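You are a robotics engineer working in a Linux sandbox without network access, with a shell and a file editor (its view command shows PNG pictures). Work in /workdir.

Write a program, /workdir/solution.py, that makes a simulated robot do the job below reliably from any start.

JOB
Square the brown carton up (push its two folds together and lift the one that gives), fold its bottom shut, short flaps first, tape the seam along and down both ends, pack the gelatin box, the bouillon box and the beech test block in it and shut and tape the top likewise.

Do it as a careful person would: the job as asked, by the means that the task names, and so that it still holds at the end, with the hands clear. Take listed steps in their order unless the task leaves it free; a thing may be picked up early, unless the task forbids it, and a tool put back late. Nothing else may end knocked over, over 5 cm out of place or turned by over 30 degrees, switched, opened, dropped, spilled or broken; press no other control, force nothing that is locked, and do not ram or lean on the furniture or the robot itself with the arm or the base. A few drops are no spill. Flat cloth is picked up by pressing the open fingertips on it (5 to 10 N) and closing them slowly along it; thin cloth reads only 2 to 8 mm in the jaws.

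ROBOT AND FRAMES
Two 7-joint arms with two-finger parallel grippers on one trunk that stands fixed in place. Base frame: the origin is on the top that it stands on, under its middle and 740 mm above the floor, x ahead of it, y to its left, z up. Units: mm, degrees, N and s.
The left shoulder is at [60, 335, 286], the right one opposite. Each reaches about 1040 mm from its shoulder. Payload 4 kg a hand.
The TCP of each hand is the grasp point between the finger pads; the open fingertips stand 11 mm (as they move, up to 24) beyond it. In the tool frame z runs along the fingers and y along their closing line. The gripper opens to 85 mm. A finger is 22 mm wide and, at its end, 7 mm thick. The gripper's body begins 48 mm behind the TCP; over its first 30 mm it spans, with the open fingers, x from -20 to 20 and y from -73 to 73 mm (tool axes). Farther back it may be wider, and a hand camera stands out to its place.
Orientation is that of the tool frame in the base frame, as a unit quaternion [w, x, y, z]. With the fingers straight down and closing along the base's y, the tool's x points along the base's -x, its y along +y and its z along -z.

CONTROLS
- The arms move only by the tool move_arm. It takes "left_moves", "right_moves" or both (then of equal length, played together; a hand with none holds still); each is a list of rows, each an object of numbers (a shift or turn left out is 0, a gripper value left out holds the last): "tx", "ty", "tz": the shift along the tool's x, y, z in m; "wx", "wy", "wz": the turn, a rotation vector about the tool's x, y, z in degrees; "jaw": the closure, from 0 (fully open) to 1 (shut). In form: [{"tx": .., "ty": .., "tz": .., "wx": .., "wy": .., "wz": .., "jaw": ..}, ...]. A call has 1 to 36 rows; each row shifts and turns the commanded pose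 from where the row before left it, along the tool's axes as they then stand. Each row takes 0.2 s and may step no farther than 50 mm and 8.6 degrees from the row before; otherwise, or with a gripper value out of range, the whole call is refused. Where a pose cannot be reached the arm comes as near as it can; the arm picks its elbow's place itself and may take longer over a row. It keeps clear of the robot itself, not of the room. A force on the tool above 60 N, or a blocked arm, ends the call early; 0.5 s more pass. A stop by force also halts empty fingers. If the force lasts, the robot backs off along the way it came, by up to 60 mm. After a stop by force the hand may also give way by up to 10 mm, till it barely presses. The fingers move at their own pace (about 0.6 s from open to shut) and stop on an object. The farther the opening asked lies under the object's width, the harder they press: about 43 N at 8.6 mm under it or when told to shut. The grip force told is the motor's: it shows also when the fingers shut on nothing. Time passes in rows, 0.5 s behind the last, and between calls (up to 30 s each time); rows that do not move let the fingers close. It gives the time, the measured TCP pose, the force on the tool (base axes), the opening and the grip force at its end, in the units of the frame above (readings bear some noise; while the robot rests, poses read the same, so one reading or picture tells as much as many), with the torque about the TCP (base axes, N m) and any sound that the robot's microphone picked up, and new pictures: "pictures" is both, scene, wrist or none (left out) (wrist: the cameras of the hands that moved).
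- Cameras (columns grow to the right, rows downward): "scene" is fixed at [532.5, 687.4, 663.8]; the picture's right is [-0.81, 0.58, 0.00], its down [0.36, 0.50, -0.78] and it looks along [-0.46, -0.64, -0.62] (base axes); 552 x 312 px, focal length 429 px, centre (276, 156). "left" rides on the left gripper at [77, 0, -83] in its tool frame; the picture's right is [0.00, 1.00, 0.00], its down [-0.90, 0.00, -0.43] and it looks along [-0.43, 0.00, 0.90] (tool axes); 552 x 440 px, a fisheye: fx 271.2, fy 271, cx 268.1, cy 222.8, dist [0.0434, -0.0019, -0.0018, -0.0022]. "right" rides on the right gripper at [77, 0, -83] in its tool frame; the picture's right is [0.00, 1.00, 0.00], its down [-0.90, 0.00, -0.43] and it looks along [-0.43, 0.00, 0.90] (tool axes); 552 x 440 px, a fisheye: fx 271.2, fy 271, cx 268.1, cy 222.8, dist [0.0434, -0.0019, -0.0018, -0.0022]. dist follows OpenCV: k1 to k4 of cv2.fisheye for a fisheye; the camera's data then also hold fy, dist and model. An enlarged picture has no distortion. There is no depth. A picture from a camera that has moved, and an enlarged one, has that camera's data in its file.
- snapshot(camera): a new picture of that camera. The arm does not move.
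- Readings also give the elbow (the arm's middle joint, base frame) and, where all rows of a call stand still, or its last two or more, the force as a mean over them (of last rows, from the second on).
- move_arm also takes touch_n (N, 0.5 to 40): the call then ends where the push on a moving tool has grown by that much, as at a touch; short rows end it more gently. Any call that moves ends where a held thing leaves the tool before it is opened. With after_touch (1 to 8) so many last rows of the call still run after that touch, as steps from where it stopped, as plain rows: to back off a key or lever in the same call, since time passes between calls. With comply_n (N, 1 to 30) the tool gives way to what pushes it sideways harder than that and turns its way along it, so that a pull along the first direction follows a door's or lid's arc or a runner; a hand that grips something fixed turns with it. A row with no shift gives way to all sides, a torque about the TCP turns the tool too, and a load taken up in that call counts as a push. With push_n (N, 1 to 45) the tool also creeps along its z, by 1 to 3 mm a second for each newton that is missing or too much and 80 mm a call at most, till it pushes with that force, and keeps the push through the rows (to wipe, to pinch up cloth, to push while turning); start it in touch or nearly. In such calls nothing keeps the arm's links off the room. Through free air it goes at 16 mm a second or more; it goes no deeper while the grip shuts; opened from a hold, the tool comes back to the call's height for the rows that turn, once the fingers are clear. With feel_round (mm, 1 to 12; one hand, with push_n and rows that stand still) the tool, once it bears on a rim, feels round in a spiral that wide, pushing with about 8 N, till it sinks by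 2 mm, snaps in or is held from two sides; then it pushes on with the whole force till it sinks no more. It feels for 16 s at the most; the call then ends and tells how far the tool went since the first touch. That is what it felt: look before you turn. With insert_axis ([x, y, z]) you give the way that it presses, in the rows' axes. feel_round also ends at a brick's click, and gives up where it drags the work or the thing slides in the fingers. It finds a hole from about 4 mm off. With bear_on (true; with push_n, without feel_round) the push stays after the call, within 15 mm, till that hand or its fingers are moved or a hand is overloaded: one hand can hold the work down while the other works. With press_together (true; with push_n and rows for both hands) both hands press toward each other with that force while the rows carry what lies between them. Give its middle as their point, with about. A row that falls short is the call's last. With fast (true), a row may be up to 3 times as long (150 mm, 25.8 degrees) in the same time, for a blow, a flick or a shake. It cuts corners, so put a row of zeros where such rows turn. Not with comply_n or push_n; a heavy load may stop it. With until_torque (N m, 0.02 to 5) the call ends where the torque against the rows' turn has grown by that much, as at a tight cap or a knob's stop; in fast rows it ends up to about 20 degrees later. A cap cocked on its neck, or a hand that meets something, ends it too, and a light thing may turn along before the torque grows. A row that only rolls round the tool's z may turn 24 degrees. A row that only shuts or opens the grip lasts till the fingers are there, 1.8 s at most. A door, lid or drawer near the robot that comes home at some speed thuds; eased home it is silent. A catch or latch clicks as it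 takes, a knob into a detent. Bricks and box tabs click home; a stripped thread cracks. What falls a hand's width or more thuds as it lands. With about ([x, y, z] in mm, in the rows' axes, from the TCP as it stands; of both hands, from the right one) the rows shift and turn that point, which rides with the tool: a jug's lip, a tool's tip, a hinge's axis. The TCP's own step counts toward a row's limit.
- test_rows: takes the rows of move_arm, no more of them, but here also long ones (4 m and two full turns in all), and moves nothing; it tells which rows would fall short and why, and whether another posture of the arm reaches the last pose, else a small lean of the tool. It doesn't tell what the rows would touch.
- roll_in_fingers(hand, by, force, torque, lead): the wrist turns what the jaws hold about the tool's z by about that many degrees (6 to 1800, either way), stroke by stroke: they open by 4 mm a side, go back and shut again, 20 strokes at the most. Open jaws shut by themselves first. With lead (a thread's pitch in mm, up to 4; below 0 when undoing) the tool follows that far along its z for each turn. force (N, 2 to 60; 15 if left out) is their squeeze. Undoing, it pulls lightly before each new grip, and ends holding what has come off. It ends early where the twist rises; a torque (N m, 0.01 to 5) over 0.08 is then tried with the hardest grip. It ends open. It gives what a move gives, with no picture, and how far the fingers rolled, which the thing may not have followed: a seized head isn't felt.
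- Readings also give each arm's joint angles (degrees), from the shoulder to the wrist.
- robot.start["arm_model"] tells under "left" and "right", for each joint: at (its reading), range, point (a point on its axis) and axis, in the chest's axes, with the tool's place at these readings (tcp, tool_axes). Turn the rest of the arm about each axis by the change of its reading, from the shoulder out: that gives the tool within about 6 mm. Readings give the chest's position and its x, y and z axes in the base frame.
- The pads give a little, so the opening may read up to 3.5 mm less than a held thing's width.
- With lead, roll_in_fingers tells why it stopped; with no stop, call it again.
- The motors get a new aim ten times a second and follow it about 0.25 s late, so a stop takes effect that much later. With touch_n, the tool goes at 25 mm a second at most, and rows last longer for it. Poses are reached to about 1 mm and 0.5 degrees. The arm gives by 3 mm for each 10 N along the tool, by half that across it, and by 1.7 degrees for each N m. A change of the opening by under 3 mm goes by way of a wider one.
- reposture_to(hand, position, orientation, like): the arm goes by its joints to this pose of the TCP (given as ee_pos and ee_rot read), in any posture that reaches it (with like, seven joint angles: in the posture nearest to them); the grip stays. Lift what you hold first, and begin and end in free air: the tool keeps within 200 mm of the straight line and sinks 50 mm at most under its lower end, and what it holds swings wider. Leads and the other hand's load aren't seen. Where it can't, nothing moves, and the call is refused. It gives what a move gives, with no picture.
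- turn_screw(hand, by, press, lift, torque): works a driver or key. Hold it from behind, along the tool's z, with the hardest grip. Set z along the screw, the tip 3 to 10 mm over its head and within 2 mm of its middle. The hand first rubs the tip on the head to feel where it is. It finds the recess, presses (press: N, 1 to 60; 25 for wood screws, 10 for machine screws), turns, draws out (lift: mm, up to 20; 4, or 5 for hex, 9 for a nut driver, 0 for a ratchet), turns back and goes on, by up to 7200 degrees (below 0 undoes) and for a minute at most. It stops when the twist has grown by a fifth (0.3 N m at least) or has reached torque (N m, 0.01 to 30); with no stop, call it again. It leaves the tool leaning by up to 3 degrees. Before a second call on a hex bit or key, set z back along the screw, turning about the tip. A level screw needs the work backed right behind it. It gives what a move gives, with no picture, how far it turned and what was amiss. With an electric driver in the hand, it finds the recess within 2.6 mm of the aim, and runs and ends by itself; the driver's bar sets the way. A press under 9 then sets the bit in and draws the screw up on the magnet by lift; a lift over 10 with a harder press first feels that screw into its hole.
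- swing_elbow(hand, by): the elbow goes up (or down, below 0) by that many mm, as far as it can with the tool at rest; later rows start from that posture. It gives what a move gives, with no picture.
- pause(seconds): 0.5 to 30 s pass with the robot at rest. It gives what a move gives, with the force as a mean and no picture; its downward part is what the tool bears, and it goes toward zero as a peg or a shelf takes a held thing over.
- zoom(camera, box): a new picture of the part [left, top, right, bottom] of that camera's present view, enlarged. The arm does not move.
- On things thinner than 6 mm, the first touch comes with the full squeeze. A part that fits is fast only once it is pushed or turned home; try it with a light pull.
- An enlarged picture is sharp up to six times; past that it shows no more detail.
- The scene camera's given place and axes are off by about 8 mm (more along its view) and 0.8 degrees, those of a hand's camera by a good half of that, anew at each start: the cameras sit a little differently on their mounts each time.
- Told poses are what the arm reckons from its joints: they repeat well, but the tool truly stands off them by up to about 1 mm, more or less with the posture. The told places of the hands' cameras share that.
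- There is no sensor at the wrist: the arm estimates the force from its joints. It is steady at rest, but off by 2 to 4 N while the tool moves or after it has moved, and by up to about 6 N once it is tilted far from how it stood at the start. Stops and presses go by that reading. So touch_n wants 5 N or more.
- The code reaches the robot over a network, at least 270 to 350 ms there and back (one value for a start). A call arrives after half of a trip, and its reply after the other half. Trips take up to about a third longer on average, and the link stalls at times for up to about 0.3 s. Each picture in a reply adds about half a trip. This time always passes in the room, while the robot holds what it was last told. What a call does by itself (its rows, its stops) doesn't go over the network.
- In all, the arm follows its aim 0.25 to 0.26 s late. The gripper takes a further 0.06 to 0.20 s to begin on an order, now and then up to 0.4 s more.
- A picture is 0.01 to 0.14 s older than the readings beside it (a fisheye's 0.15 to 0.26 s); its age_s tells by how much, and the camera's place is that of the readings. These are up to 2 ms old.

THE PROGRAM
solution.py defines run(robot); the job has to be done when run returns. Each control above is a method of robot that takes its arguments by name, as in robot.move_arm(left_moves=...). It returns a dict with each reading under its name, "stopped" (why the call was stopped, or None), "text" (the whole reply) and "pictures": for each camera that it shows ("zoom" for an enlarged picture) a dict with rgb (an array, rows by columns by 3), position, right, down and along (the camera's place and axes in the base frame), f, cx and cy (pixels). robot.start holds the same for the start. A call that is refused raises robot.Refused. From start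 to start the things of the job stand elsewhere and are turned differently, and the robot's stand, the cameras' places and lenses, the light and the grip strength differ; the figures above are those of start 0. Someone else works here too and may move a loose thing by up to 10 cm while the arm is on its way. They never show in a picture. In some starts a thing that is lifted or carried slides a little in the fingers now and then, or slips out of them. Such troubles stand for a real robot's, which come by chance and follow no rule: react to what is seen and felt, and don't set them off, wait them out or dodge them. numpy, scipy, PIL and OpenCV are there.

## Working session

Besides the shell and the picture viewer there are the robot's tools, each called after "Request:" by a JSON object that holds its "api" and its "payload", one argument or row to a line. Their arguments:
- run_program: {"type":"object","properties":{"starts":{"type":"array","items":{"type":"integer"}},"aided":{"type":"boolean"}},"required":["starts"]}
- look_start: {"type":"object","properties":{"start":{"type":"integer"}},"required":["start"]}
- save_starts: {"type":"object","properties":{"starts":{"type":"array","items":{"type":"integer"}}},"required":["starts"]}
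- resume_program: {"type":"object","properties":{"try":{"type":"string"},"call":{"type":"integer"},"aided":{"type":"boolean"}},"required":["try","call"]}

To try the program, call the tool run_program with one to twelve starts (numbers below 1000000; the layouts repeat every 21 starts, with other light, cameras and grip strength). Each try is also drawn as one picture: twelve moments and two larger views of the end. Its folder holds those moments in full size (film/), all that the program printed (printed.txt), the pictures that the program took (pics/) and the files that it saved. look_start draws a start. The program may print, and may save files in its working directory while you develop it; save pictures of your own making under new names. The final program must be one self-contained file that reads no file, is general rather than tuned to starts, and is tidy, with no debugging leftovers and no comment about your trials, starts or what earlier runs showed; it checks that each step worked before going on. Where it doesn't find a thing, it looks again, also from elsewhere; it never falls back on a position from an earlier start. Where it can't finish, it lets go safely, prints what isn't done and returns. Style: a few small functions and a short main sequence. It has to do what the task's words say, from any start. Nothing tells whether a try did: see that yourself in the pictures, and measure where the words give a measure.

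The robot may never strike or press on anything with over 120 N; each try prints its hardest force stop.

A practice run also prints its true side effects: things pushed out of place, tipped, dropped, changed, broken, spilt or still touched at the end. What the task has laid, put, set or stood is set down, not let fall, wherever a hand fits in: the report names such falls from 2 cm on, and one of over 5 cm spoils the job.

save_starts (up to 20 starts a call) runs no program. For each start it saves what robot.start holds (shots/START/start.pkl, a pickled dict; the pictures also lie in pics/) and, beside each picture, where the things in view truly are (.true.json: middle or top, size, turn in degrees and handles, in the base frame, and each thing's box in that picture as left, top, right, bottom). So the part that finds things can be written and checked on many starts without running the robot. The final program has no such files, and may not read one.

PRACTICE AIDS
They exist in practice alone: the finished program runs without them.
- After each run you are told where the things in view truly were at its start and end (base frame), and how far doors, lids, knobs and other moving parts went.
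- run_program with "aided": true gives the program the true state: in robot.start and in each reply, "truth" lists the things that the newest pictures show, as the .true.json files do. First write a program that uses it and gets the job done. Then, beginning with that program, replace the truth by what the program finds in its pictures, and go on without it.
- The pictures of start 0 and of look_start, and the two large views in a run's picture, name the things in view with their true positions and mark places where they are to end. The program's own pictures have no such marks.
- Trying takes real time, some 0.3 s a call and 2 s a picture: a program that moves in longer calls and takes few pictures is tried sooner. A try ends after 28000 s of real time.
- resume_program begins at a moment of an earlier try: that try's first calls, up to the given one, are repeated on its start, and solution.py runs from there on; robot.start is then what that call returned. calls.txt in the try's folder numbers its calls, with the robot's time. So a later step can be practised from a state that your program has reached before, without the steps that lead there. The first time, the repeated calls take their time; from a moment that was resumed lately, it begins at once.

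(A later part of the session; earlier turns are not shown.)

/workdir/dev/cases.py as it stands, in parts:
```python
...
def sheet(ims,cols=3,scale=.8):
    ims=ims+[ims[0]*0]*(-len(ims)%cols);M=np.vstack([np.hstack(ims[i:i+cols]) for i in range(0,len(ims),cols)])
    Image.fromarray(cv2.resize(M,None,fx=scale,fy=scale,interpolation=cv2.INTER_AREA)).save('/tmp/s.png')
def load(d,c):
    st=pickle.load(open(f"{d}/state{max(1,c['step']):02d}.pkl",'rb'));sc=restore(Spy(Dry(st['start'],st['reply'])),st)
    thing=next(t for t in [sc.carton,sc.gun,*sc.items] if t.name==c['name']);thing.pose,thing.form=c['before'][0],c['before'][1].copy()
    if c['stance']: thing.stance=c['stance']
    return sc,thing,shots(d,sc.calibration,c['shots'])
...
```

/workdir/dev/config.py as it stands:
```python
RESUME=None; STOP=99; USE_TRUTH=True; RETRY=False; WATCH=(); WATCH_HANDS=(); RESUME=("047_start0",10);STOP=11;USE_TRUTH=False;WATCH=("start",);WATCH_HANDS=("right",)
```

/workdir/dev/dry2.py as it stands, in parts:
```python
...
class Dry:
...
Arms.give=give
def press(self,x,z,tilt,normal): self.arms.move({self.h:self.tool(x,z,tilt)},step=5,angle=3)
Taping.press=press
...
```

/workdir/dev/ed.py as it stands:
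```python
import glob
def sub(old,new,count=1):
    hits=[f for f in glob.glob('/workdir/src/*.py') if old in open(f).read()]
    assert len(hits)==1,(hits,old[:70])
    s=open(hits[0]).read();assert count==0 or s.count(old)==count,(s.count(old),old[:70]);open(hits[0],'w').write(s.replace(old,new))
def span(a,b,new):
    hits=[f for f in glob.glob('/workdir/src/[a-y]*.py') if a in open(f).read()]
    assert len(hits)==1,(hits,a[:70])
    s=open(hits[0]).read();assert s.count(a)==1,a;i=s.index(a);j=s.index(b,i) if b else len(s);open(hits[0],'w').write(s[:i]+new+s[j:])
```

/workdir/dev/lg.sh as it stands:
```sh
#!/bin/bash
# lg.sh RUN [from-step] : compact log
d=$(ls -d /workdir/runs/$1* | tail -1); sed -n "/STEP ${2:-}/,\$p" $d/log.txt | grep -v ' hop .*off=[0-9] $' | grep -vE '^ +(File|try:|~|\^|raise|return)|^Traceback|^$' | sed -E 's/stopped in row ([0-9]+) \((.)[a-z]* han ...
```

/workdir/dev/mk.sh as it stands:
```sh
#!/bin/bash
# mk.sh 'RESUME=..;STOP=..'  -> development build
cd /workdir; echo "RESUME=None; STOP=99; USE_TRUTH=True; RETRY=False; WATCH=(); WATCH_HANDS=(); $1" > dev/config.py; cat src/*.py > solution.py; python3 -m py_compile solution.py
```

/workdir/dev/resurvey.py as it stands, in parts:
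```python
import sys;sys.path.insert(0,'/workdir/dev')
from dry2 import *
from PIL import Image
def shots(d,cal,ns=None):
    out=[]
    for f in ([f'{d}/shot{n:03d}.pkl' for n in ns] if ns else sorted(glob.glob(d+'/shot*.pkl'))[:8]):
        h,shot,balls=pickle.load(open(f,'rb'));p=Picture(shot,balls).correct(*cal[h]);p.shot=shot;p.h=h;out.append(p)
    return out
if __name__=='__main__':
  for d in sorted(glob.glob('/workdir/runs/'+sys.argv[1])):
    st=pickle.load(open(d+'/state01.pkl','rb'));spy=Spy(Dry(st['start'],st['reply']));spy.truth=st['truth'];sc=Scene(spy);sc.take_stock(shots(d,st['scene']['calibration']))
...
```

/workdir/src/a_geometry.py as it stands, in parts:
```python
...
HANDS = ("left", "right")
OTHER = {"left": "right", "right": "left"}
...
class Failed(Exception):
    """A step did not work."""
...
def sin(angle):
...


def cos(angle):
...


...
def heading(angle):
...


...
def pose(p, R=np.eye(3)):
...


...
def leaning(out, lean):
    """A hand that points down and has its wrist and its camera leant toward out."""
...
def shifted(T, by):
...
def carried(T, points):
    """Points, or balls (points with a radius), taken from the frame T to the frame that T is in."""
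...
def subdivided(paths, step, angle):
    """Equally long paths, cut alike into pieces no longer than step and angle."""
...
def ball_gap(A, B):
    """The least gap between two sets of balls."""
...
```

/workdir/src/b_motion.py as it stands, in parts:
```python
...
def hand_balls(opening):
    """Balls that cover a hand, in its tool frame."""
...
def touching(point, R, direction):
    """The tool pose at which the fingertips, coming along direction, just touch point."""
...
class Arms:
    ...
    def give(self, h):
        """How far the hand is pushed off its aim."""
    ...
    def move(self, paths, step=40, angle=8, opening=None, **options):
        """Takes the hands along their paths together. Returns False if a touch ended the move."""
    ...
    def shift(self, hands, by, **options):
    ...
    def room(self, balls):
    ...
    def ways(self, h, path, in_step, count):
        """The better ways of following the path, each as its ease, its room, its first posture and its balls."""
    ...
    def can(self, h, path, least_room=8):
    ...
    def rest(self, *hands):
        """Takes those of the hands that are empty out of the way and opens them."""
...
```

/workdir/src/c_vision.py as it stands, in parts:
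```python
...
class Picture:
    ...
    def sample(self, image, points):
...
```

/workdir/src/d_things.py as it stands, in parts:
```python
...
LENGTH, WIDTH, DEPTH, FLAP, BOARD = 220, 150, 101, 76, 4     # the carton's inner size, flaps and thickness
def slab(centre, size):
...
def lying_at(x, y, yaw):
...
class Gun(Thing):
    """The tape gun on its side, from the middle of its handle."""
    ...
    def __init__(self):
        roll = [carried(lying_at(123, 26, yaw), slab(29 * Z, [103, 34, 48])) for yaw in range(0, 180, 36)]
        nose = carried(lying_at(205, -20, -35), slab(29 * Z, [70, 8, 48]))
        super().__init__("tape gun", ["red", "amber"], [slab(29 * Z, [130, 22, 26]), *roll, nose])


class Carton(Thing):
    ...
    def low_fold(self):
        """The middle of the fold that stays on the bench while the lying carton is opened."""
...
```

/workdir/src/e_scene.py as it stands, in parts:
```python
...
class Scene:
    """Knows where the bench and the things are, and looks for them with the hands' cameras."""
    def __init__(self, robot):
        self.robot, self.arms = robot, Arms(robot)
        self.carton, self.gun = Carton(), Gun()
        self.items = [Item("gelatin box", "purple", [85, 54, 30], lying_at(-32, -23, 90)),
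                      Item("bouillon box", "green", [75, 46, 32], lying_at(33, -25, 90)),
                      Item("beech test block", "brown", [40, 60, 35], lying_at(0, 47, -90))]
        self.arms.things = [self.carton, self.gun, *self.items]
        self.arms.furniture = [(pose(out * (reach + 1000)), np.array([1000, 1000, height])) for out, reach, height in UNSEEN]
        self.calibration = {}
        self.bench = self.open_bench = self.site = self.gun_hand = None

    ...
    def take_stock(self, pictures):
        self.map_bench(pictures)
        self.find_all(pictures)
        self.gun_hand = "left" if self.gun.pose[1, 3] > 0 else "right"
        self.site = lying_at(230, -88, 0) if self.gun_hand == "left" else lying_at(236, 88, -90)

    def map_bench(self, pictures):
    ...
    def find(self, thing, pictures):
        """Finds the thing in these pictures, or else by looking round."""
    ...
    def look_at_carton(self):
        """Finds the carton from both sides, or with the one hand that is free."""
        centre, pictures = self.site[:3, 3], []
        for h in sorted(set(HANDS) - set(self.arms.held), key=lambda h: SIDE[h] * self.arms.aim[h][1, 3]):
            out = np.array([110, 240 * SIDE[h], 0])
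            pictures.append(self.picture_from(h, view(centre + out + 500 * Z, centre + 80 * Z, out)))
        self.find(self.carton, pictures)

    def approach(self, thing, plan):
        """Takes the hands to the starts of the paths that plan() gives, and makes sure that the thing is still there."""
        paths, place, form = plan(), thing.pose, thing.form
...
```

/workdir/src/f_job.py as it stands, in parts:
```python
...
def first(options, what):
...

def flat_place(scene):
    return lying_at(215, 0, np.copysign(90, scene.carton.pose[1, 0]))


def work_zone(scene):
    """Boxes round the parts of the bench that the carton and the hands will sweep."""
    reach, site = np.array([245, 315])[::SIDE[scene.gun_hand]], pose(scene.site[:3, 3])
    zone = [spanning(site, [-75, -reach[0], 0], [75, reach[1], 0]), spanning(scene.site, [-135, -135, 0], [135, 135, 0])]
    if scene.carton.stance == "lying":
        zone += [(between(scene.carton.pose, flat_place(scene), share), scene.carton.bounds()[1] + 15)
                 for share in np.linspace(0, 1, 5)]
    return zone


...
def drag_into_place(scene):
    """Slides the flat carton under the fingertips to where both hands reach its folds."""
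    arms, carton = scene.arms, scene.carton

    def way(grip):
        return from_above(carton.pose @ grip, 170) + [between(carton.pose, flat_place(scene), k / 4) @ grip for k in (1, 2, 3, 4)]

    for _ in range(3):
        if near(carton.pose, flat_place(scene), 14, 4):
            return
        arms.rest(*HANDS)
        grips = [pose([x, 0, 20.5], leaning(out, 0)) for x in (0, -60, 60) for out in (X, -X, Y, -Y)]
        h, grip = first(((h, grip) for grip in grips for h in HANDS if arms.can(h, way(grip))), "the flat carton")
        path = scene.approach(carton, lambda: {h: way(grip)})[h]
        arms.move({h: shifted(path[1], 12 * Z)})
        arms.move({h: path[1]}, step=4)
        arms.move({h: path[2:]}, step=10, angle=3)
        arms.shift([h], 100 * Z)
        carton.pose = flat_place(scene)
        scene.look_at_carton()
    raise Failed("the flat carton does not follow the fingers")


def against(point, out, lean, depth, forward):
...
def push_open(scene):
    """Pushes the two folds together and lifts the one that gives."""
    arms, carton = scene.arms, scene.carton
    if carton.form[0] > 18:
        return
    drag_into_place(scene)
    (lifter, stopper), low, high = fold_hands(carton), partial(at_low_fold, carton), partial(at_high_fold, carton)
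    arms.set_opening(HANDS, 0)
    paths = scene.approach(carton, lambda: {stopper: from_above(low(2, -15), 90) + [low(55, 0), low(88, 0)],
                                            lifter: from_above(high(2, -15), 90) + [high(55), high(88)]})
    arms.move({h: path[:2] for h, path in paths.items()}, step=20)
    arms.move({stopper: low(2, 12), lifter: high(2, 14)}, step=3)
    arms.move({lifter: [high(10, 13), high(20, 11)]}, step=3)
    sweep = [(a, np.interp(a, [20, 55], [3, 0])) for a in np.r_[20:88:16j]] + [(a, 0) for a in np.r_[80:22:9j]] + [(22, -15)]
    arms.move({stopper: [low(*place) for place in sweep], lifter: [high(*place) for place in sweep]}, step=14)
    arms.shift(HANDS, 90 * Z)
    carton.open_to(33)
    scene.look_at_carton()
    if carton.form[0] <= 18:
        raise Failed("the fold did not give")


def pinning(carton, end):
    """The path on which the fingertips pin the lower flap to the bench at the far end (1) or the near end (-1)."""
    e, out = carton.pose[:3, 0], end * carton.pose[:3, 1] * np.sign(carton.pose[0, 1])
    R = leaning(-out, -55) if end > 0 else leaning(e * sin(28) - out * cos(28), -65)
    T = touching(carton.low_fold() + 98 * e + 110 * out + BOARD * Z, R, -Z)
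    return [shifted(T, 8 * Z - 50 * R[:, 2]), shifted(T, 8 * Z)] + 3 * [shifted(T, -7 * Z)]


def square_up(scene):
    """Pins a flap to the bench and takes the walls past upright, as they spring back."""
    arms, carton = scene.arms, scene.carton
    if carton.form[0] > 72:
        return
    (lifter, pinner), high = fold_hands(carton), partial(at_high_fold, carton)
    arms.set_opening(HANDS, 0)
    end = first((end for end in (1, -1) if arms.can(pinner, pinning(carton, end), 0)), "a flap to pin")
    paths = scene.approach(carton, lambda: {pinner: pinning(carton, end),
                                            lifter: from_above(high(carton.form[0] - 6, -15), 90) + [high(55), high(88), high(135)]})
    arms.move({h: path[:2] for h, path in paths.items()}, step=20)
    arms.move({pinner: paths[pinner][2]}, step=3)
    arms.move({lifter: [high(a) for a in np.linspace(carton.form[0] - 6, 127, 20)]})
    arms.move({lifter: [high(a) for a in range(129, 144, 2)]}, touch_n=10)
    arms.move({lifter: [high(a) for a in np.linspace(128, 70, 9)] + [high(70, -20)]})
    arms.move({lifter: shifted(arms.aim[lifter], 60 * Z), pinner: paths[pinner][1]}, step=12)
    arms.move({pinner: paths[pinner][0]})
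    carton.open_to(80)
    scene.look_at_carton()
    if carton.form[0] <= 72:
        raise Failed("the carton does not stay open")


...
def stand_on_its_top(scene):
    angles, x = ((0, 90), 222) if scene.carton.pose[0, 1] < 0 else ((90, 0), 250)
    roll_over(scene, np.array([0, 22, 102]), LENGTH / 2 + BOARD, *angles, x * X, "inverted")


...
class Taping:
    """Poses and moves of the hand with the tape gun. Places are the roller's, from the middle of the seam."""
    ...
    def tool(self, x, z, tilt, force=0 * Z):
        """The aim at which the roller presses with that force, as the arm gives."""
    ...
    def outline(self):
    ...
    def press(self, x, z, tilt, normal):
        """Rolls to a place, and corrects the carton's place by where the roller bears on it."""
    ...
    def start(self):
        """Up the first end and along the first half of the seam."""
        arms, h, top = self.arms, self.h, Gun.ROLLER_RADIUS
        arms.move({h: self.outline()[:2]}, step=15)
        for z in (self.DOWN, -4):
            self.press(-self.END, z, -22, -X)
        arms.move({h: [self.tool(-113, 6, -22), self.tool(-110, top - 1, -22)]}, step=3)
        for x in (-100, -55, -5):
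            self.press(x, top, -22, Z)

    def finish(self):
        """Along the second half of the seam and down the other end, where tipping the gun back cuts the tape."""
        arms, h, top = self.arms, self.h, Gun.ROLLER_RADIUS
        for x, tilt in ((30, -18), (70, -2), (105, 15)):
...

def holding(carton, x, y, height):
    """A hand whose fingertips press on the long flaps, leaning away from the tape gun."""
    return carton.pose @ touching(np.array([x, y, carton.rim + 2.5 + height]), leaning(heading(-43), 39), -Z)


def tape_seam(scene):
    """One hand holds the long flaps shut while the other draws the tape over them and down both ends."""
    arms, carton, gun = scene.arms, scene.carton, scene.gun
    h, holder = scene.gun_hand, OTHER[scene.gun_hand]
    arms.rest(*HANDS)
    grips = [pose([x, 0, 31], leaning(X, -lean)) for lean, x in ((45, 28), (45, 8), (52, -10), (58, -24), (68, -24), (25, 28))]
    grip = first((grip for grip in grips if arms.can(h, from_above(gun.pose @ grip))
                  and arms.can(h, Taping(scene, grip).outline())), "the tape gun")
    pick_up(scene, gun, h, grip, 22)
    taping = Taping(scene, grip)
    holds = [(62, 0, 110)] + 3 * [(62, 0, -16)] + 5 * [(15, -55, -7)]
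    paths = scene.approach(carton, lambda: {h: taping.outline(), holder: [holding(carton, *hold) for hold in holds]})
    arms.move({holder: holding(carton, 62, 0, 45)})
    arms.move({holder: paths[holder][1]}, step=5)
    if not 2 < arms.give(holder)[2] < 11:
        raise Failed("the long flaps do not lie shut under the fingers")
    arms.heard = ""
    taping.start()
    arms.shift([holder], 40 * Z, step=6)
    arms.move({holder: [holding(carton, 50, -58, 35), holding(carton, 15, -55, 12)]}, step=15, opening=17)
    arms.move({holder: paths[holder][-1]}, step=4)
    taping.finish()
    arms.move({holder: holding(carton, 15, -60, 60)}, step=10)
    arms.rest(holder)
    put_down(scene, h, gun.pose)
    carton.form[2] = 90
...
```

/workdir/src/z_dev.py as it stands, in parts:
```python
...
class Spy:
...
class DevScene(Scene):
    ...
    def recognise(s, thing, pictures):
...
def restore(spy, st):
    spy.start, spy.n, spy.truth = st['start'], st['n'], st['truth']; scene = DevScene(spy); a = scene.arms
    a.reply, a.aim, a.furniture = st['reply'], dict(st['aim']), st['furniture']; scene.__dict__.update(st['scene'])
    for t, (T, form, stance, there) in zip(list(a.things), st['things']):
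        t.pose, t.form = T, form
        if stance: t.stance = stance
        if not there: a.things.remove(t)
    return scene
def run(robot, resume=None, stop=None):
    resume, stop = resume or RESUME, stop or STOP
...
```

View /tmp/s2.png

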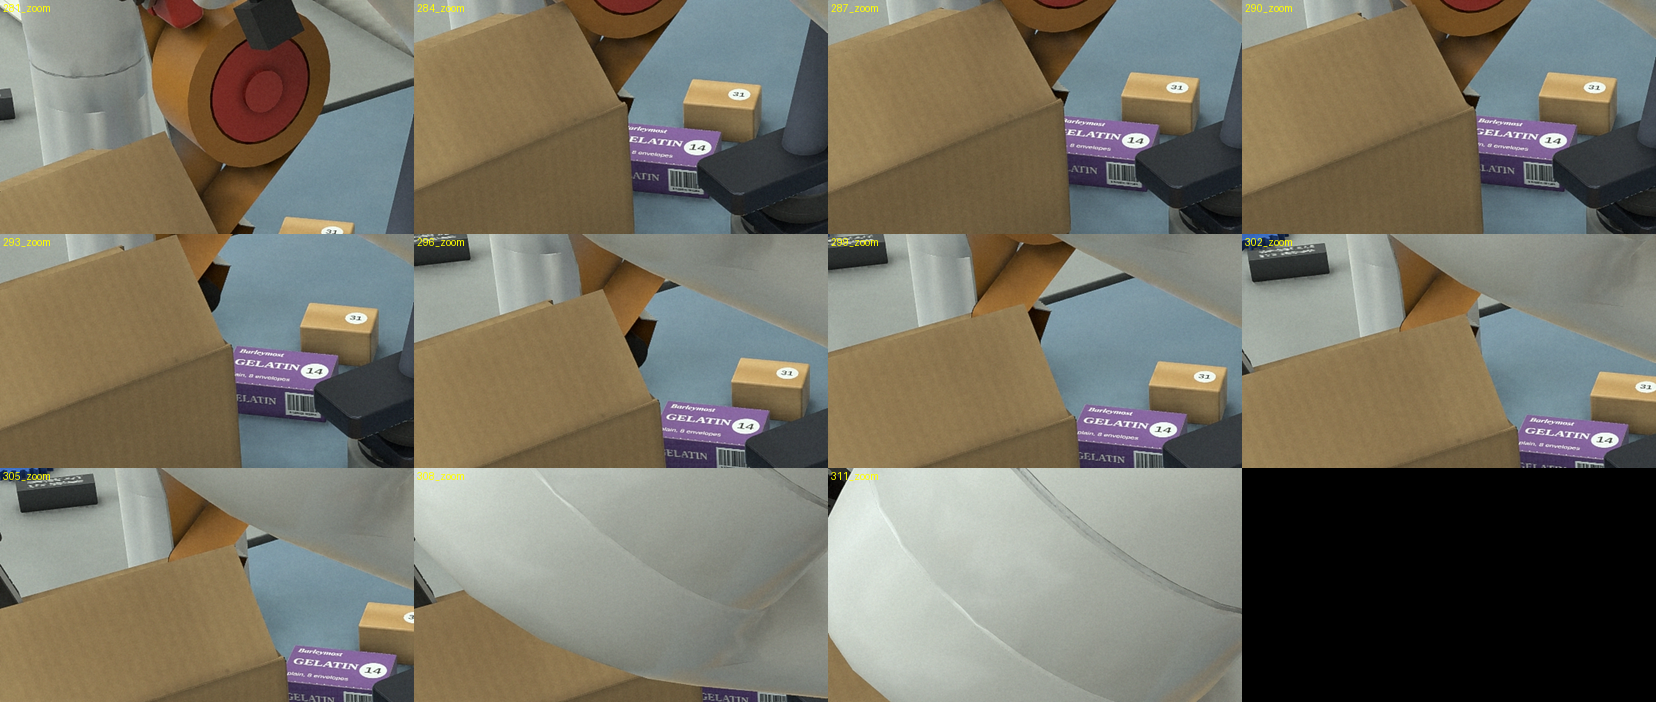

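View /tmp/s.png

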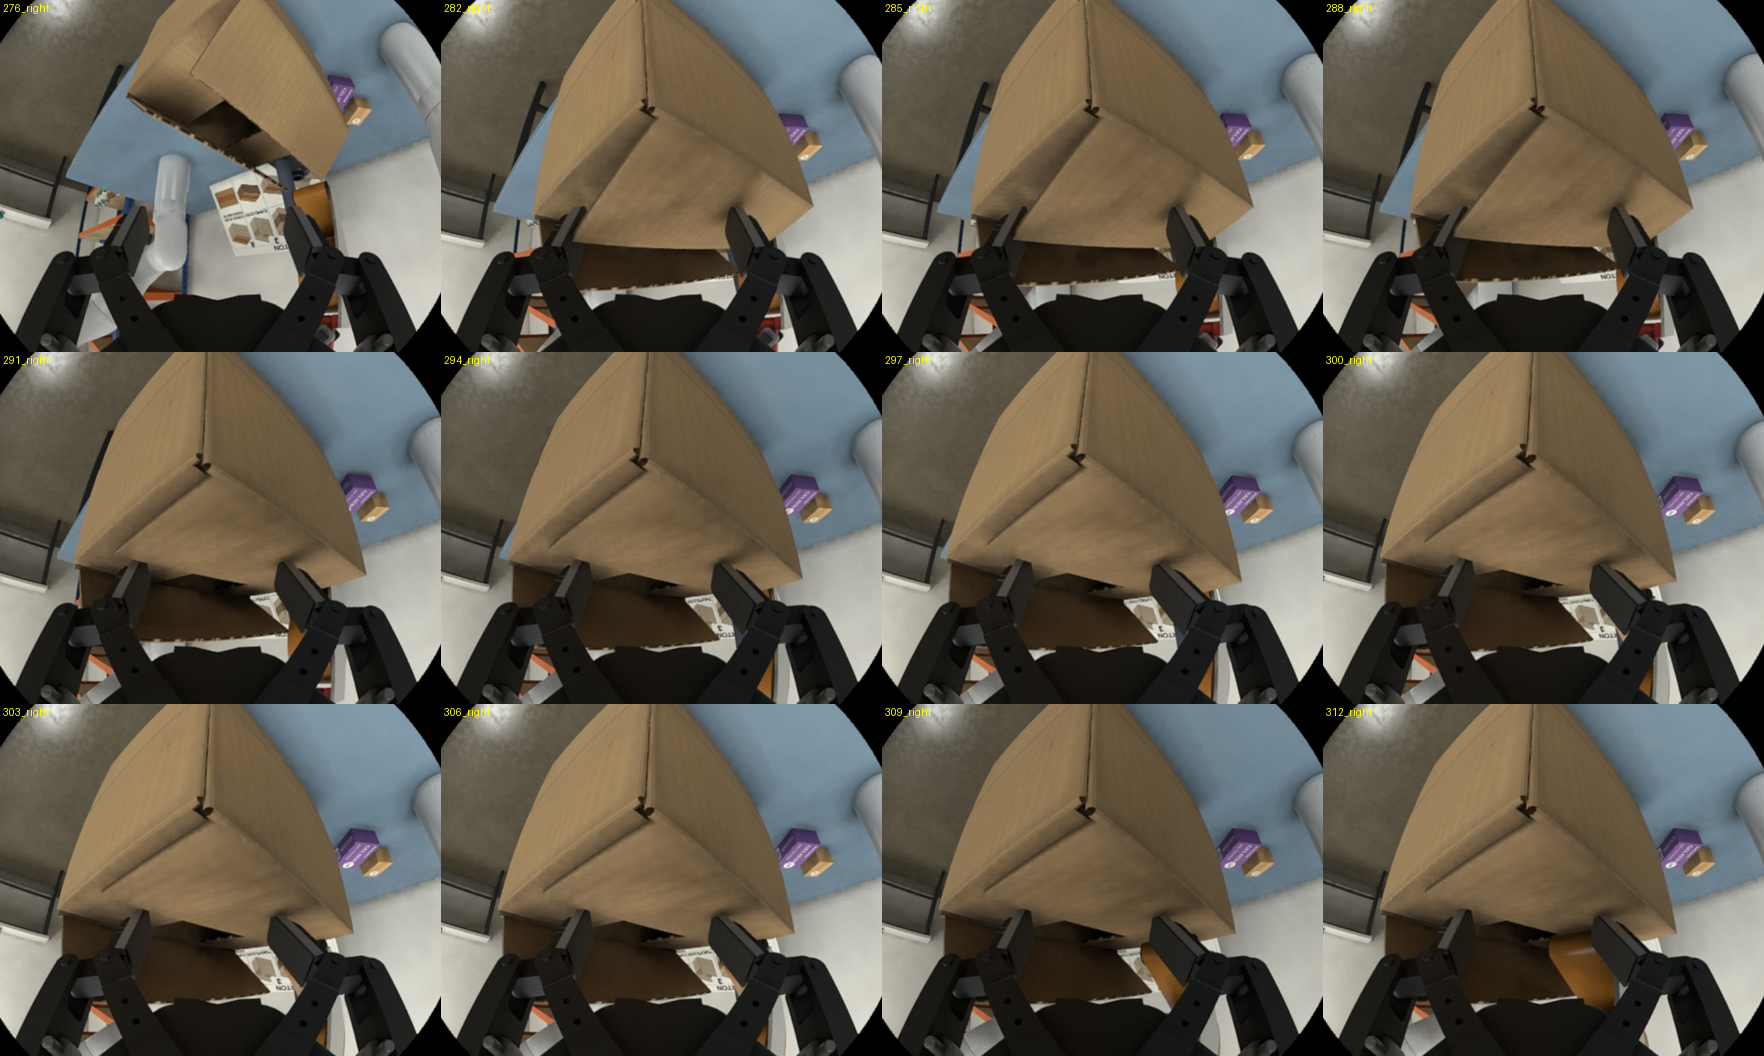

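```bash
cd /workdir && cat dev/cases.py; grep -h "see tape gun" runs/04[3-8]*/log.txt | sed -E 's/.*(\[[0-9, ]+\]) ok.*ERR/\1/' | cut -c1-80; grep -n "see carton" runs/046_start0/log.txt | sed -n 2,3p | cut -c1-150; ls runs/046_start0/shot2[4-6]*
```

```text
"""python3 dev/cases.py RUNGLOB [name] [draw indices]: redo the recorded recognitions"""
import sys;sys.path.insert(0,'/workdir/dev')
from resurvey import *
import os
def draw(sc,thing,ps,true=None):
    out=[]
    for p in ps:
        v=sc.votes(thing,p);g=p.grey.astype(float)
        im=np.dstack([g*.6+100*(v>0)*v,g*.6+30*(v!=0),g*.6+70*(v<0)*-v]).clip(0,255).astype(np.uint8).copy()
        for col,(T,f) in ([((0,255,0),true)] if true else [])+[((255,255,0),(thing.pose,thing.form))]:
            for o in p.pixels(carried(T,thing.solids(f))): cv2.polylines(im,[cv2.convexHull((o*16).astype(np.int32))],True,col,1,cv2.LINE_AA,4)
        out.append(im[:,60:-60])
    return out
def sheet(ims,cols=3,scale=.8):
    ims=ims+[ims[0]*0]*(-len(ims)%cols);M=np.vstack([np.hstack(ims[i:i+cols]) for i in range(0,len(ims),cols)])
    Image.fromarray(cv2.resize(M,None,fx=scale,fy=scale,interpolation=cv2.INTER_AREA)).save('/tmp/s.png')
def load(d,c):
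    st=pickle.load(open(f"{d}/state{max(1,c['step']):02d}.pkl",'rb'));sc=restore(Spy(Dry(st['start'],st['reply'])),st)
    thing=next(t for t in [sc.carton,sc.gun,*sc.items] if t.name==c['name']);thing.pose,thing.form=c['before'][0],c['before'][1].copy()
    if c['stance']: thing.stance=c['stance']
    return sc,thing,shots(d,sc.calibration,c['shots'])
if __name__=='__main__':
  ims=[]
  for d in sorted(glob.glob('/workdir/runs/'+sys.argv[1])):
    if not os.path.exists(d+'/cases.pkl'): continue
    for c in pickle.load(open(d+'/cases.pkl','rb')):
        if len(sys.argv)>2 and sys.argv[2] not in c['name'] or c['step']==0: continue
        if len(sys.argv)>3 and str(c['shots'][0]) not in sys.argv[3:]: continue
        sc,thing,ps=load(d,c);ok=Scene.recognise(sc,thing,ps,*c.get('args',()));msg=f"{d[14:]} s{c['step']} {c['name'][:6]} {c['shots']} {c.get('args','')} {ok} q={np.round(sc.quality,2).tolist()} {thing.form}"
        if c['true']: D=inv(c['true'][0])@thing.pose;msg+=f" ERR {D[:2,3]} {bearing(D[:3,0]):.1f} true {c['true'][1]}"
        print(msg)
        if len(sys.argv)>3: ims+=draw(sc,thing,ps,c['true'])
  if ims: sheet(ims,2 if len(ims)<5 else 3)
[205] [ 4.7 -0.3] 0.5 true form []
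[4, 6, 8, 10, 13, 15, 17, 19] [5.4 1.1] -0.3 true form []
[221] [4.7 0.2] 0.2 true form []
[321, 323, 325, 327, 333, 335, 337, 339] [5.2 0.1] -0.3 true form []
see tape gun [4, 6, 8, 10, 13, 15, 17, 19] ok=True q=[0.75, -0.11] 1.1s at [-297
see tape gun [115, 117, 119, 121, 124, 126, 128, 130] ok=True q=[0.74, -0.1] 0.6
[4, 6, 8, 10, 13, 15, 17, 19] [-0.2  1.3] -2.5 true form []
[110, 112, 114, 116, 121, 123, 125, 127] [0.7 1.9] -2.3 true form []
see tape gun [4, 6, 8, 10, 13, 15, 17, 19] ok=True q=[0.73, -0.09] 1.2s at [-245
see tape gun [121, 123, 125, 127, 130, 132, 134, 136] ok=True q=[0.73, -0.11] 0.
[221] [4.2 0.3] 0.2 true form []
57:see carton [251, 254] ok=True q=[0.97, 0.01] 0.2s at [241.4 -89. ] 1.5 [89.2 88.  90. ] ERR [-0.1 -1. ] 0.5 true form [90.2 90.  90.2]
66:see carton [262, 263] ok=True q=[0.96, 0.02] 0.2s at [244.4 -87.5] 0.8 [90.2 90.  90.2] ERR [3.  0.4] -0.2 true form [90.2 90.  90.2]
runs/046_start0/shot251.pkl
runs/046_start0/shot254.pkl
runs/046_start0/shot262.pkl
runs/046_start0/shot263.pkl
```

```bash
cd /workdir && cat > /tmp/t.py <<'EOF'
import sys;sys.path.insert(0,'/workdir/dev')
from cases import *
ims=[]
for d,n in (('046_start0',251),('047_start0',269)):
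    d='/workdir/runs/'+d;c=[c for c in pickle.load(open(d+'/cases.pkl','rb')) if c['shots'][0]==n][0]
    sc,thing,ps=load(d,c);Scene.recognise(sc,thing,ps)
    G=carried(thing.pose,np.dstack([*np.mgrid[-130:130:1.,-100:100:1.],np.full((260,200),thing.rim+4)]))
    for p in ps:
        t=p.sample(p.tint,G);g=p.sample(p.grey,G);rgb=np.dstack([np.exp(t[...,0]),1+0*g,np.exp(t[...,1])]);rgb*=(g/rgb.mean(2))[...,None]
        ims.append(cv2.resize(rgb.clip(0,255).astype(np.uint8),None,fx=2,fy=2))
        print(np.round(100*np.median(t[40:220,40:161:10],0).T).astype(int),np.median(g[40:220,40:161:10],0).round())
sheet(ims,4,1);os.rename('/tmp/s.png','/tmp/s2.png')
EOF
python3 /tmp/t.py; python3 dev/cases.py 047_start0 gun 221
```

```text
[[ 23  23  23  25  45  45  45  45  38  24  24  24  24]
 [-36 -36 -36 -38 -84 -86 -87 -88 -64 -37 -37 -36 -36]] [140. 140. 140. 139. 115. 115. 115. 114. 120. 134. 134. 135. 134.]
[[ 23  23  23  23  35  40  40  40  39  24  23  23  23]
 [-35 -36 -36 -36 -54 -63 -64 -65 -62 -38 -37 -36 -36]] [146. 147. 146. 146. 135. 133. 131. 131. 132. 139. 140. 140. 140.]
[[ 23  23  23  24  24  24  23  23  26  25  26  26  25]
 [-36 -36 -36 -37 -37 -37 -36 -35 -38 -35 -37 -37 -36]] [129. 130. 130. 130. 130. 130. 131. 133.  77.  58.  43.  36.  34.]
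[[ 22  24  28  29  31  24  25  25  25  25  25  25  25]
 [-32 -34 -44 -44 -49 -35 -37 -37 -37 -37 -37 -37 -37]] [141.  61.  20.  23.  29. 123. 119. 119. 118. 119. 119. 119. 119.]
047_start0 s10 tape g [221]  True q=[0.92, -0.07] [] ERR [4.7 0.2] 0.2 true []
```

View /tmp/s2.png

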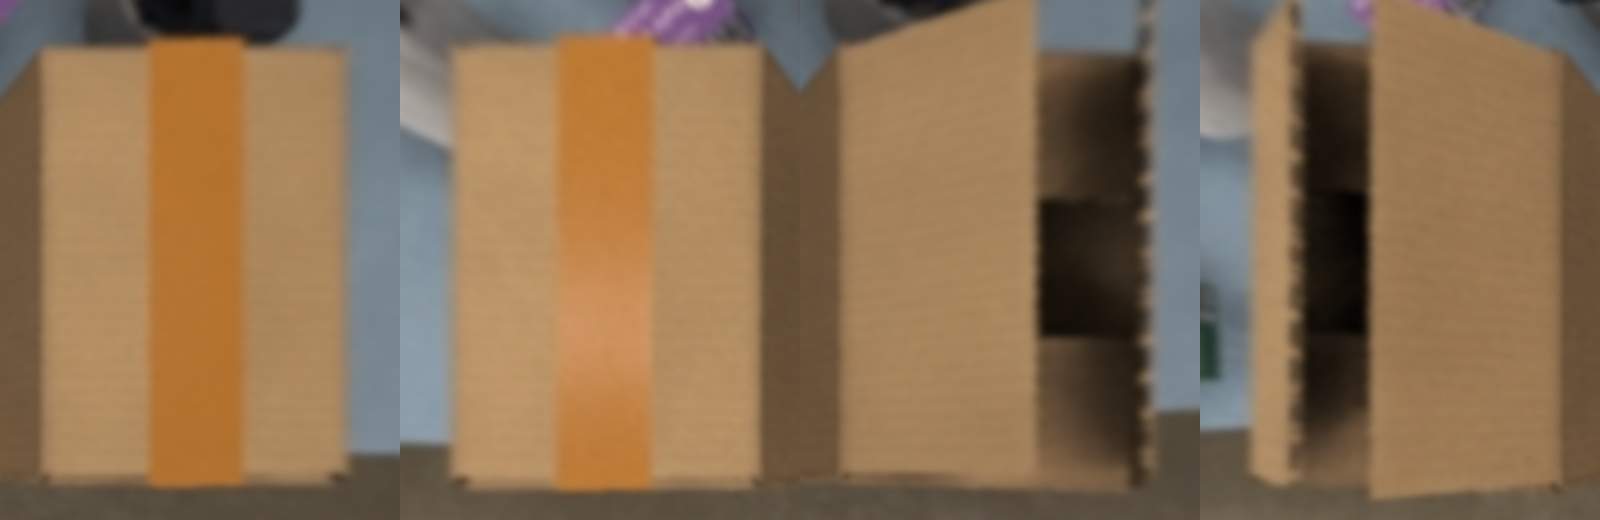

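View /tmp/s.png

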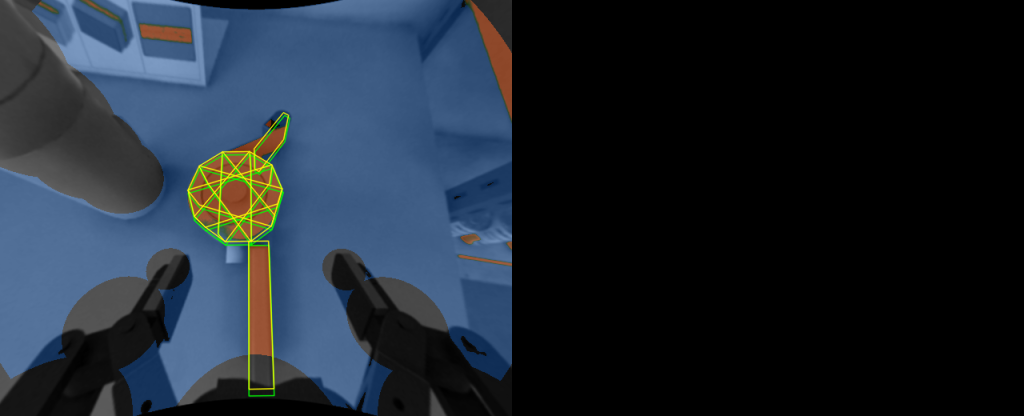

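```bash
cd /workdir && cat > /tmp/e.py <<'EOF'
import sys;sys.path.insert(0,'/workdir/dev')
from ed import *
sub('lying_at(123, 26, yaw)','lying_at(127, 26, yaw)');sub('lying_at(205, -20, -35)','lying_at(209, -20, -35)');sub('slab(29 * Z, [130, 22, 26])','slab([2, 0, 29], [130, 22, 26])')
sub('for z in (self.DOWN, -4):','for z in (self.DOWN, -8):')
sub('''        arms.move({h: [self.tool(-113, 6, -22), self.tool(-110, top - 1, -22)]}, step=3)
        for x in (-100, -55, -5):
            self.press(x, top, -22, Z)
''','''        arms.move({h: [self.tool(-113, 6, -22), self.tool(-110, top - 1, -22)]}, step=3)
        for x in (-100, -55, -5):
            self.press(x, top, -22, Z)
        if "rip" not in arms.heard or "snap" in arms.heard:
            arms.shift([h], 80 * Z, step=10)
            raise Failed("the tape did not take on the carton")
''')
sub('''        arms, h, top = self.arms, self.h, Gun.ROLLER_RADIUS
        arms.move({h: self.outline()[:2]}, step=15)
''','''        arms, h, top = self.arms, self.h, Gun.ROLLER_RADIUS
        arms.move({h: self.outline()[:2]}, step=15)
        arms.heard = ""
''')
span('def holding(carton','def tape_seam','''def holding(carton, x, y, height, aside=1):
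    """A hand whose fingertips press on the long flaps: square across the seam, or leant aside for the tape gun."""
    R = leaning(heading(-43 * aside), 24 + 15 * aside)
    return carton.pose @ touching(np.array([x, y, carton.rim + 2.5 + height]), R, -Z)


''')
span('    holds = [(62, 0, 110)]','    taping.start()','''    holds = [(62, 0, 100, 0), (62, 0, 14, 0), (62, 0, 12), (62, 0, -16)] + 5 * [(15, -55, -5)]
    paths = scene.approach(carton, lambda: {h: taping.outline(), holder: [holding(carton, *hold) for hold in holds]})
    arms.move({holder: paths[holder][:4]}, step=6, angle=5)
    if not 2 < arms.give(holder)[2] < 13:
        raise Failed("the long flaps do not lie shut under the fingers")
''')
sub('''    scene.look_at_carton()
    if carton.form[2] < 75:
        raise Failed("the tape does not hold the flaps")
''','''    if not seam_is_taped(carton, scene.look_at_carton()):
        carton.form[2] = 45
        raise Failed("no tape lies along the seam")
''')
sub('''def tape_seam(scene):''','''def seam_is_taped(carton, pictures):
    """Whether the seam looks more amber than the flaps beside it, nearly all along."""
    lines = carried(carton.pose, np.array([[[x, y, carton.rim + 3] for x in range(-95, 96, 5)] for y in (0, -55, 55)]))
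    amber = np.array([p.sample(p.tint, lines) @ [1, -1] for p in pictures])
    return np.mean((amber[:, 0] - amber[:, 1:].max(1)).max(0) > 0.15) > 0.7


def tape_seam(scene):''')
sub('''        self.find(self.carton, pictures)

''','''        self.find(self.carton, pictures)
        return pictures

''')
sub('''    arms.move({h: path[:2] for h, path in paths.items()}, step=20)
    free = arms.move({h: path[2:] for h, path in paths.items()}, touch_n=18)
''','''    free = arms.move(paths, step=20, touch_n=18)
''')
sub('pose([x, 0, 20.5], leaning(out, 0))','pose([x, 0, 14], leaning(out, 0))');sub('shifted(path[1], 12 * Z)','shifted(path[1], 18 * Z)')
span('def flat_place(scene):','def work_zone','')
sub('flat_place(scene)','scene.flat_place',0)
sub('''        self.site = lying_at(230, -88, 0) if self.gun_hand == "left" else lying_at(236, 88, -90)
''','''        self.site, x = (lying_at(230, -88, 0), 215) if self.gun_hand == "left" else (lying_at(236, 88, -90), 238)
        self.flat_place = lying_at(x, 0, np.copysign(90, self.carton.pose[1, 0]))
''')
sub('self.bench = self.open_bench = self.site = self.gun_hand = None','self.bench = self.open_bench = self.flat_place = self.site = self.gun_hand = None')
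sub('''        if not there: a.things.remove(t)
''','''        if not there: a.things.remove(t)
    scene.flat_place = lying_at(215, 0, 90) if scene.gun_hand == 'left' else lying_at(238, 0, -90)
''')
EOF
python3 /tmp/e.py; cat > /tmp/t.py <<'EOF'
import sys;sys.path.insert(0,'/workdir/dev')
from cases import *
for d,n in (('046_start0',251),('047_start0',269)):
    d='/workdir/runs/'+d;c=[c for c in pickle.load(open(d+'/cases.pkl','rb')) if c['shots'][0]==n][0]
    sc,thing,ps=load(d,c);Scene.recognise(sc,thing,ps);print(seam_is_taped(thing,ps))
st=pickle.load(open(f'runs/047_start2/state06.pkl','rb'));scene=restore(Spy(Dry(st['start'],st['reply'])),st);arms=scene.arms;carton=scene.carton
for az,lean in ((28,65),(20,65),(20,58),(14,60)):
  out=[]
  for x in (220,230,240,250):
    s=''
    for y in (-20,-5,10,25):
      carton.pose=lying_at(x,y,-90);e=carton.pose[:3,0];o=-X
      R=leaning(e*sin(az)-o*cos(az),-lean);T=touching(carton.low_fold()+98*e+110*o+BOARD*Z,R,-Z);P=[shifted(T,8*Z-50*R[:,2]),shifted(T,8*Z),shifted(T,-7*Z)]
      s+=f" {'01'[int(arms.can('left',P,0))]}/{arms.room(carried(T,hand_balls(0))):.0f}"
    out.append(s)
  print(az,lean,*out,sep=' |')
EOF
OMP_NUM_THREADS=1 python3 /tmp/t.py
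```

```text
True
False
28 |65 | 0/-4 1/9 1/22 1/36 | 0/1 1/12 1/25 1/38 | 1/6 1/17 1/29 0/42 | 1/9 1/22 0/34 0/46
20 |65 | 0/-12 0/-0 1/12 1/25 | 0/-7 1/4 1/16 1/28 | 0/-4 1/9 1/20 1/32 | 0/-1 1/12 1/26 1/37
20 |58 | 0/-9 1/5 1/16 1/28 | 0/-9 1/5 1/20 1/32 | 0/-7 1/7 1/21 1/36 | 0/-4 1/10 1/23 0/38
14 |60 | 0/-15 0/-2 1/9 1/21 | 0/-15 0/-1 1/13 1/25 | 0/-13 0/0 1/14 1/29 | 0/-9 1/4 1/17 1/31
```

```bash
cd /workdir && cat > /tmp/e.py <<'EOF'
import sys;sys.path.insert(0,'/workdir/dev')
from ed import *
span('def pinning(carton, end):','    return [shifted(T, 8 * Z - 50','''def pinning(carton, swing, lean):
    """The path on which the fingertips pin a lower flap to the bench. They come from ahead, or from swing further round."""
    e, ahead = carton.pose[:3, 0], carton.pose[:3, 1] * np.sign(carton.pose[0, 1])
    R = leaning(e * sin(swing) - ahead * cos(swing), -lean)
    T = touching(carton.low_fold() + 98 * e + np.copysign(110, cos(swing)) * ahead + BOARD * Z, R, -Z)
''')
sub('''    end = first((end for end in (1, -1) if arms.can(pinner, pinning(carton, end), 0)), "a flap to pin")
''','''    way = first((way for way in ((0, 55), (152, 65), (160, 65)) if arms.can(pinner, pinning(carton, *way), 0)), "a flap to pin")
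''')
sub('pinner: pinning(carton, end),','pinner: pinning(carton, *way),')
EOF
python3 /tmp/e.py; cat >> dev/dry2.py <<'EOF'
EOF
python3 - <<'EOF'
s=open('/workdir/dev/dry2.py').read()
s=s.replace("def press(self,x,z,tilt,normal): self.arms.move(","def seam_is_taped(*a): return True\ndef press(self,x,z,tilt,normal): self.arms.heard+='rip'+'snap'*(x>100 and z<-40);self.arms.move(")
open('/workdir/dev/dry2.py','w').write(s)
EOF
OMP_NUM_THREADS=1 python3 dev/dry2.py '036_start[023]' 1; bash dev/mk.sh 'RESUME=("047_start3",4);STOP=5;USE_TRUTH=False'
```

```text
/workdir/runs/036_start0 reached 18 call 349 clock 948 real 35
  #149 t=416 l[230.  -65.2 203.2] F[1 0 1] w=42.0/10 r[ 230.  -110.8  203.2] F[3 0 2] w=42.0/10  !!!! gap -5
   #300 t=818 l[230.  -65.2 129.7] F[1 0 1] w=42.0/10 r[ 230.  -110.8  129.7] F[3 0 2] w=42.0/10  !!!! gap -5
/workdir/runs/036_start2 WHY right runs 44 stretch [719. 676. 671. 667. 631. 612. 537. 475. 430. 408. 370. 412. 450. 469.]
   trunk other self self2 furn*5 things table [101.  94.  95. 125. 219. 223. 352. 438. 173. 242. 224.]
WHY left runs 96 stretch [557. 542. 528. 516. 516. 513. 507. 499. 489. 480. 458. 438. 438. 438. 438. 438.]
   trunk other self self2 furn*5 things table [ 39. 139. 173. 163. 317. 543. 384. 495. 184. 113. 224.]
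FAILED 10 tape the bottom Failed('out of reach for the right and the left arm')
reached 10 call 176 clock 473 real 15
  #160 t=431 l[213.2  88.  203.2] F[ 0 -1  0] w=42.0/10 r[258.8  88.  203.2] F[3 2 0] w=42.0/10  !!!! gap -5
/workdir/runs/036_start3 reached 18 call 347 clock 939 real 40
  #143 t=394 l[230.  -65.2 203.2] F[-2 -1 -1] w=42.0/10 r[ 230.  -110.8  203.2] F[-3 -1  0] w=42.0/10  !!!! gap -5
   #294 t=800 l[230.  -65.2 129.7] F[-2 -1 -1] w=42.0/10 r[ 230.  -110.8  129.7] F[-3 -1  0] w=42.0/10  !!!! gap -5
```

Request:
{"api": "resume_program", "payload": {
  "try": "047_start3",
  "call": 73,
  "aided": true
}}

```text
start 3: the program ran to its end; ended at 255 s after 14 calls; force stops 0; side effects: none; picture: runs/049_start3/film.png
truly, at the start (base frame, mm): brown carton middle [44.0, 157.0, 2.0], turned 135.0 degrees; gelatin box middle [281.0, -80.0, 15.0], turned -57.0 degrees; brown carton inside top [75.0, 189.0, 79.0], turned 135.0 degrees; bouillon box middle [110.0, -178.0, 16.0], turned 50.0 degrees; beech test block middle [321.0, 47.0, 18.0], turned -176.0 degrees; brown carton left bottom flap middle [129.0, 192.0, 8.0], turned to 0.0 degrees (shut 90.0, open 0.0); brown carton left wall middle [69.0, 132.0, 8.0], turned to 2.0 degrees (shut 90.0, open 0.0)
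truly, at the end (base frame, mm): brown carton middle [211.0, -71.0, 2.0], turned 93.0 degrees; gelatin box middle [416.0, -96.0, 15.0], turned 0.0 degrees; brown carton inside top [256.0, -69.0, 79.0], turned 93.0 degrees; bouillon box middle [16.0, -176.0, 16.0], turned 135.0 degrees; beech test block middle [398.0, 0.0, 18.0], turned -90.0 degrees; brown carton back bottom flap middle [292.0, 83.0, 11.0], turned to 0.0 degrees (shut 90.0, open 0.0); brown carton back wall middle [204.0, 78.0, 11.0], turned to 178.0 degrees (shut 90.0, open 0.0)
truly, parts that move: brown carton left bottom flap turns from 90 (shut) to 0 (open) degrees: 0 at the start, 0 to 0 on the way, 0 at the end; brown carton left wall turns from 90 (shut) to 0 (open) degrees: 2 at the start, 2 to 2 on the way, 2 at the end; brown carton front bottom flap turns from 90 (shut) to 0 (open) degrees: 0 at the start, 0 to 0.2 on the way, 0.2 at the end; brown carton left top flap turns from 90 (shut) to 0 (open) degrees: 0 at the start, 0 to 0 on the way, 0 at the end; brown carton back bottom flap turns from 90 (shut) to 0 (open) degrees: 0 at the start, 0 to 0 on the way, 0 at the end; brown carton front top flap turns from 90 (shut) to 0 (open) degrees: 0 at the start, 0 to 0.1 on the way, 0.1 at the end; brown carton back top flap turns from 90 (shut) to 0 (open) degrees: 0 at the start, 0 to 0 on the way, 0 at the end; brown carton back wall turns from 90 (shut) to 0 (open) degrees: 178 at the start, 178 to 178 on the way, 178 at the end
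reached 5 call 87 clock 255 real 40
```

```bash
cd /workdir && bash dev/lg.sh 049 4 | head -30
```

```text
STEP 4 bring the carton within reach: call 73 clock 212 real 0
 #75 t=218 l[350. 420.5 379.9] F[-1 0 1] w=85.2/0 r[350.4 -419.9 380.2] F[-2 -1 0] w=85.2/0
see carton [79] q=[0.97, 0.0] at [-3.5 207.5] 135.2 [2. 0. 0.] ERR [-5.7 -2.1] 0.2 true [2. 0. 0.]
 #80 t=232 r[-9.6 211.1 31.7] F[-4 -1 0] w=85.2/0
 #81 t=234 r[-9.1 211.8 22.5] F[0 -3 16] w=85.6/1
 #82 t=241 r[210.7 4.7 21.3] F[-10 6 17] w=86.8/2
 #83 t=243 r[215. -0.8 113.5] F[-2 1 0] w=85.2/0
see carton [85, 87] q=[0.97, 0.0] at [209.5 4.] 92.2 [2. 0. 0.] ERR [0. -2.4] -0.8 true [2. 0. 0.]
```

```bash
cd /workdir && cat > /tmp/t.py <<'EOF'
import sys;sys.path.insert(0,'/workdir/dev')
from dry2 import *
for d,G in (('runs/036_start2',(68,-24)),('runs/036_start0',(45,28))):
  st=pickle.load(open(f'{d}/state01.pkl','rb'));scene=restore(Spy(Dry(st['start'],st['reply'])),st);arms=scene.arms;carton=scene.carton;gun=scene.gun;h=scene.gun_hand;o=OTHER[h]
  for it in scene.items: arms.things.remove(it)
  arms.rest(*HANDS);carton.pose=scene.site;carton.form=np.array([90.,90,45])
  for carton.stance in ('inverted','upright'):
    grip=pose([G[1],0,31],leaning(X,-G[0]));O=Taping(scene,grip).outline();arms.held[h]=gun,grip
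    W=arms.ways(h,subdivided([O],40,10)[0],True,200);out=[]
    for x,hd,lean in ((62,0,24),(62,0,0),(62,0,-15),(62,-15,10),(62,-20,24),(62,-20,39),(62,-43,39),(30,0,0),(30,-20,10)):
        P=[carton.pose@touching(np.array([x,0,carton.rim+2.5+z]),leaning(heading(hd),lean),-Z) for z in (75,14)]
        V=arms.ways(o,P,True,100)
        out.append(f"{x},{hd},{lean}:{max([min(v[1],w[1],ball_gap(v[3],w[3][:1]).min()) for v in V[:8] for w in W[:8]] or [-99]):.0f}")
    print(d[-2:],carton.stance,*out)
EOF
OMP_NUM_THREADS=1 python3 /tmp/t.py
```

```text
t2 inverted 62,0,24:-43 62,0,0:-48 62,0,-15:-52 62,-15,10:-41 62,-20,24:-45 62,-20,39:-65 62,-43,39:4 30,0,0:-52 30,-20,10:-43
t2 upright 62,0,24:-33 62,0,0:-54 62,0,-15:-42 62,-15,10:-62 62,-20,24:-29 62,-20,39:-14 62,-43,39:23 30,0,0:-59 30,-20,10:-58
t0 inverted 62,0,24:46 62,0,0:46 62,0,-15:7 62,-15,10:46 62,-20,24:46 62,-20,39:46 62,-43,39:46 30,0,0:33 30,-20,10:46
t0 upright 62,0,24:43 62,0,0:43 62,0,-15:7 62,-15,10:43 62,-20,24:43 62,-20,39:43 62,-43,39:43 30,0,0:33 30,-20,10:43
```

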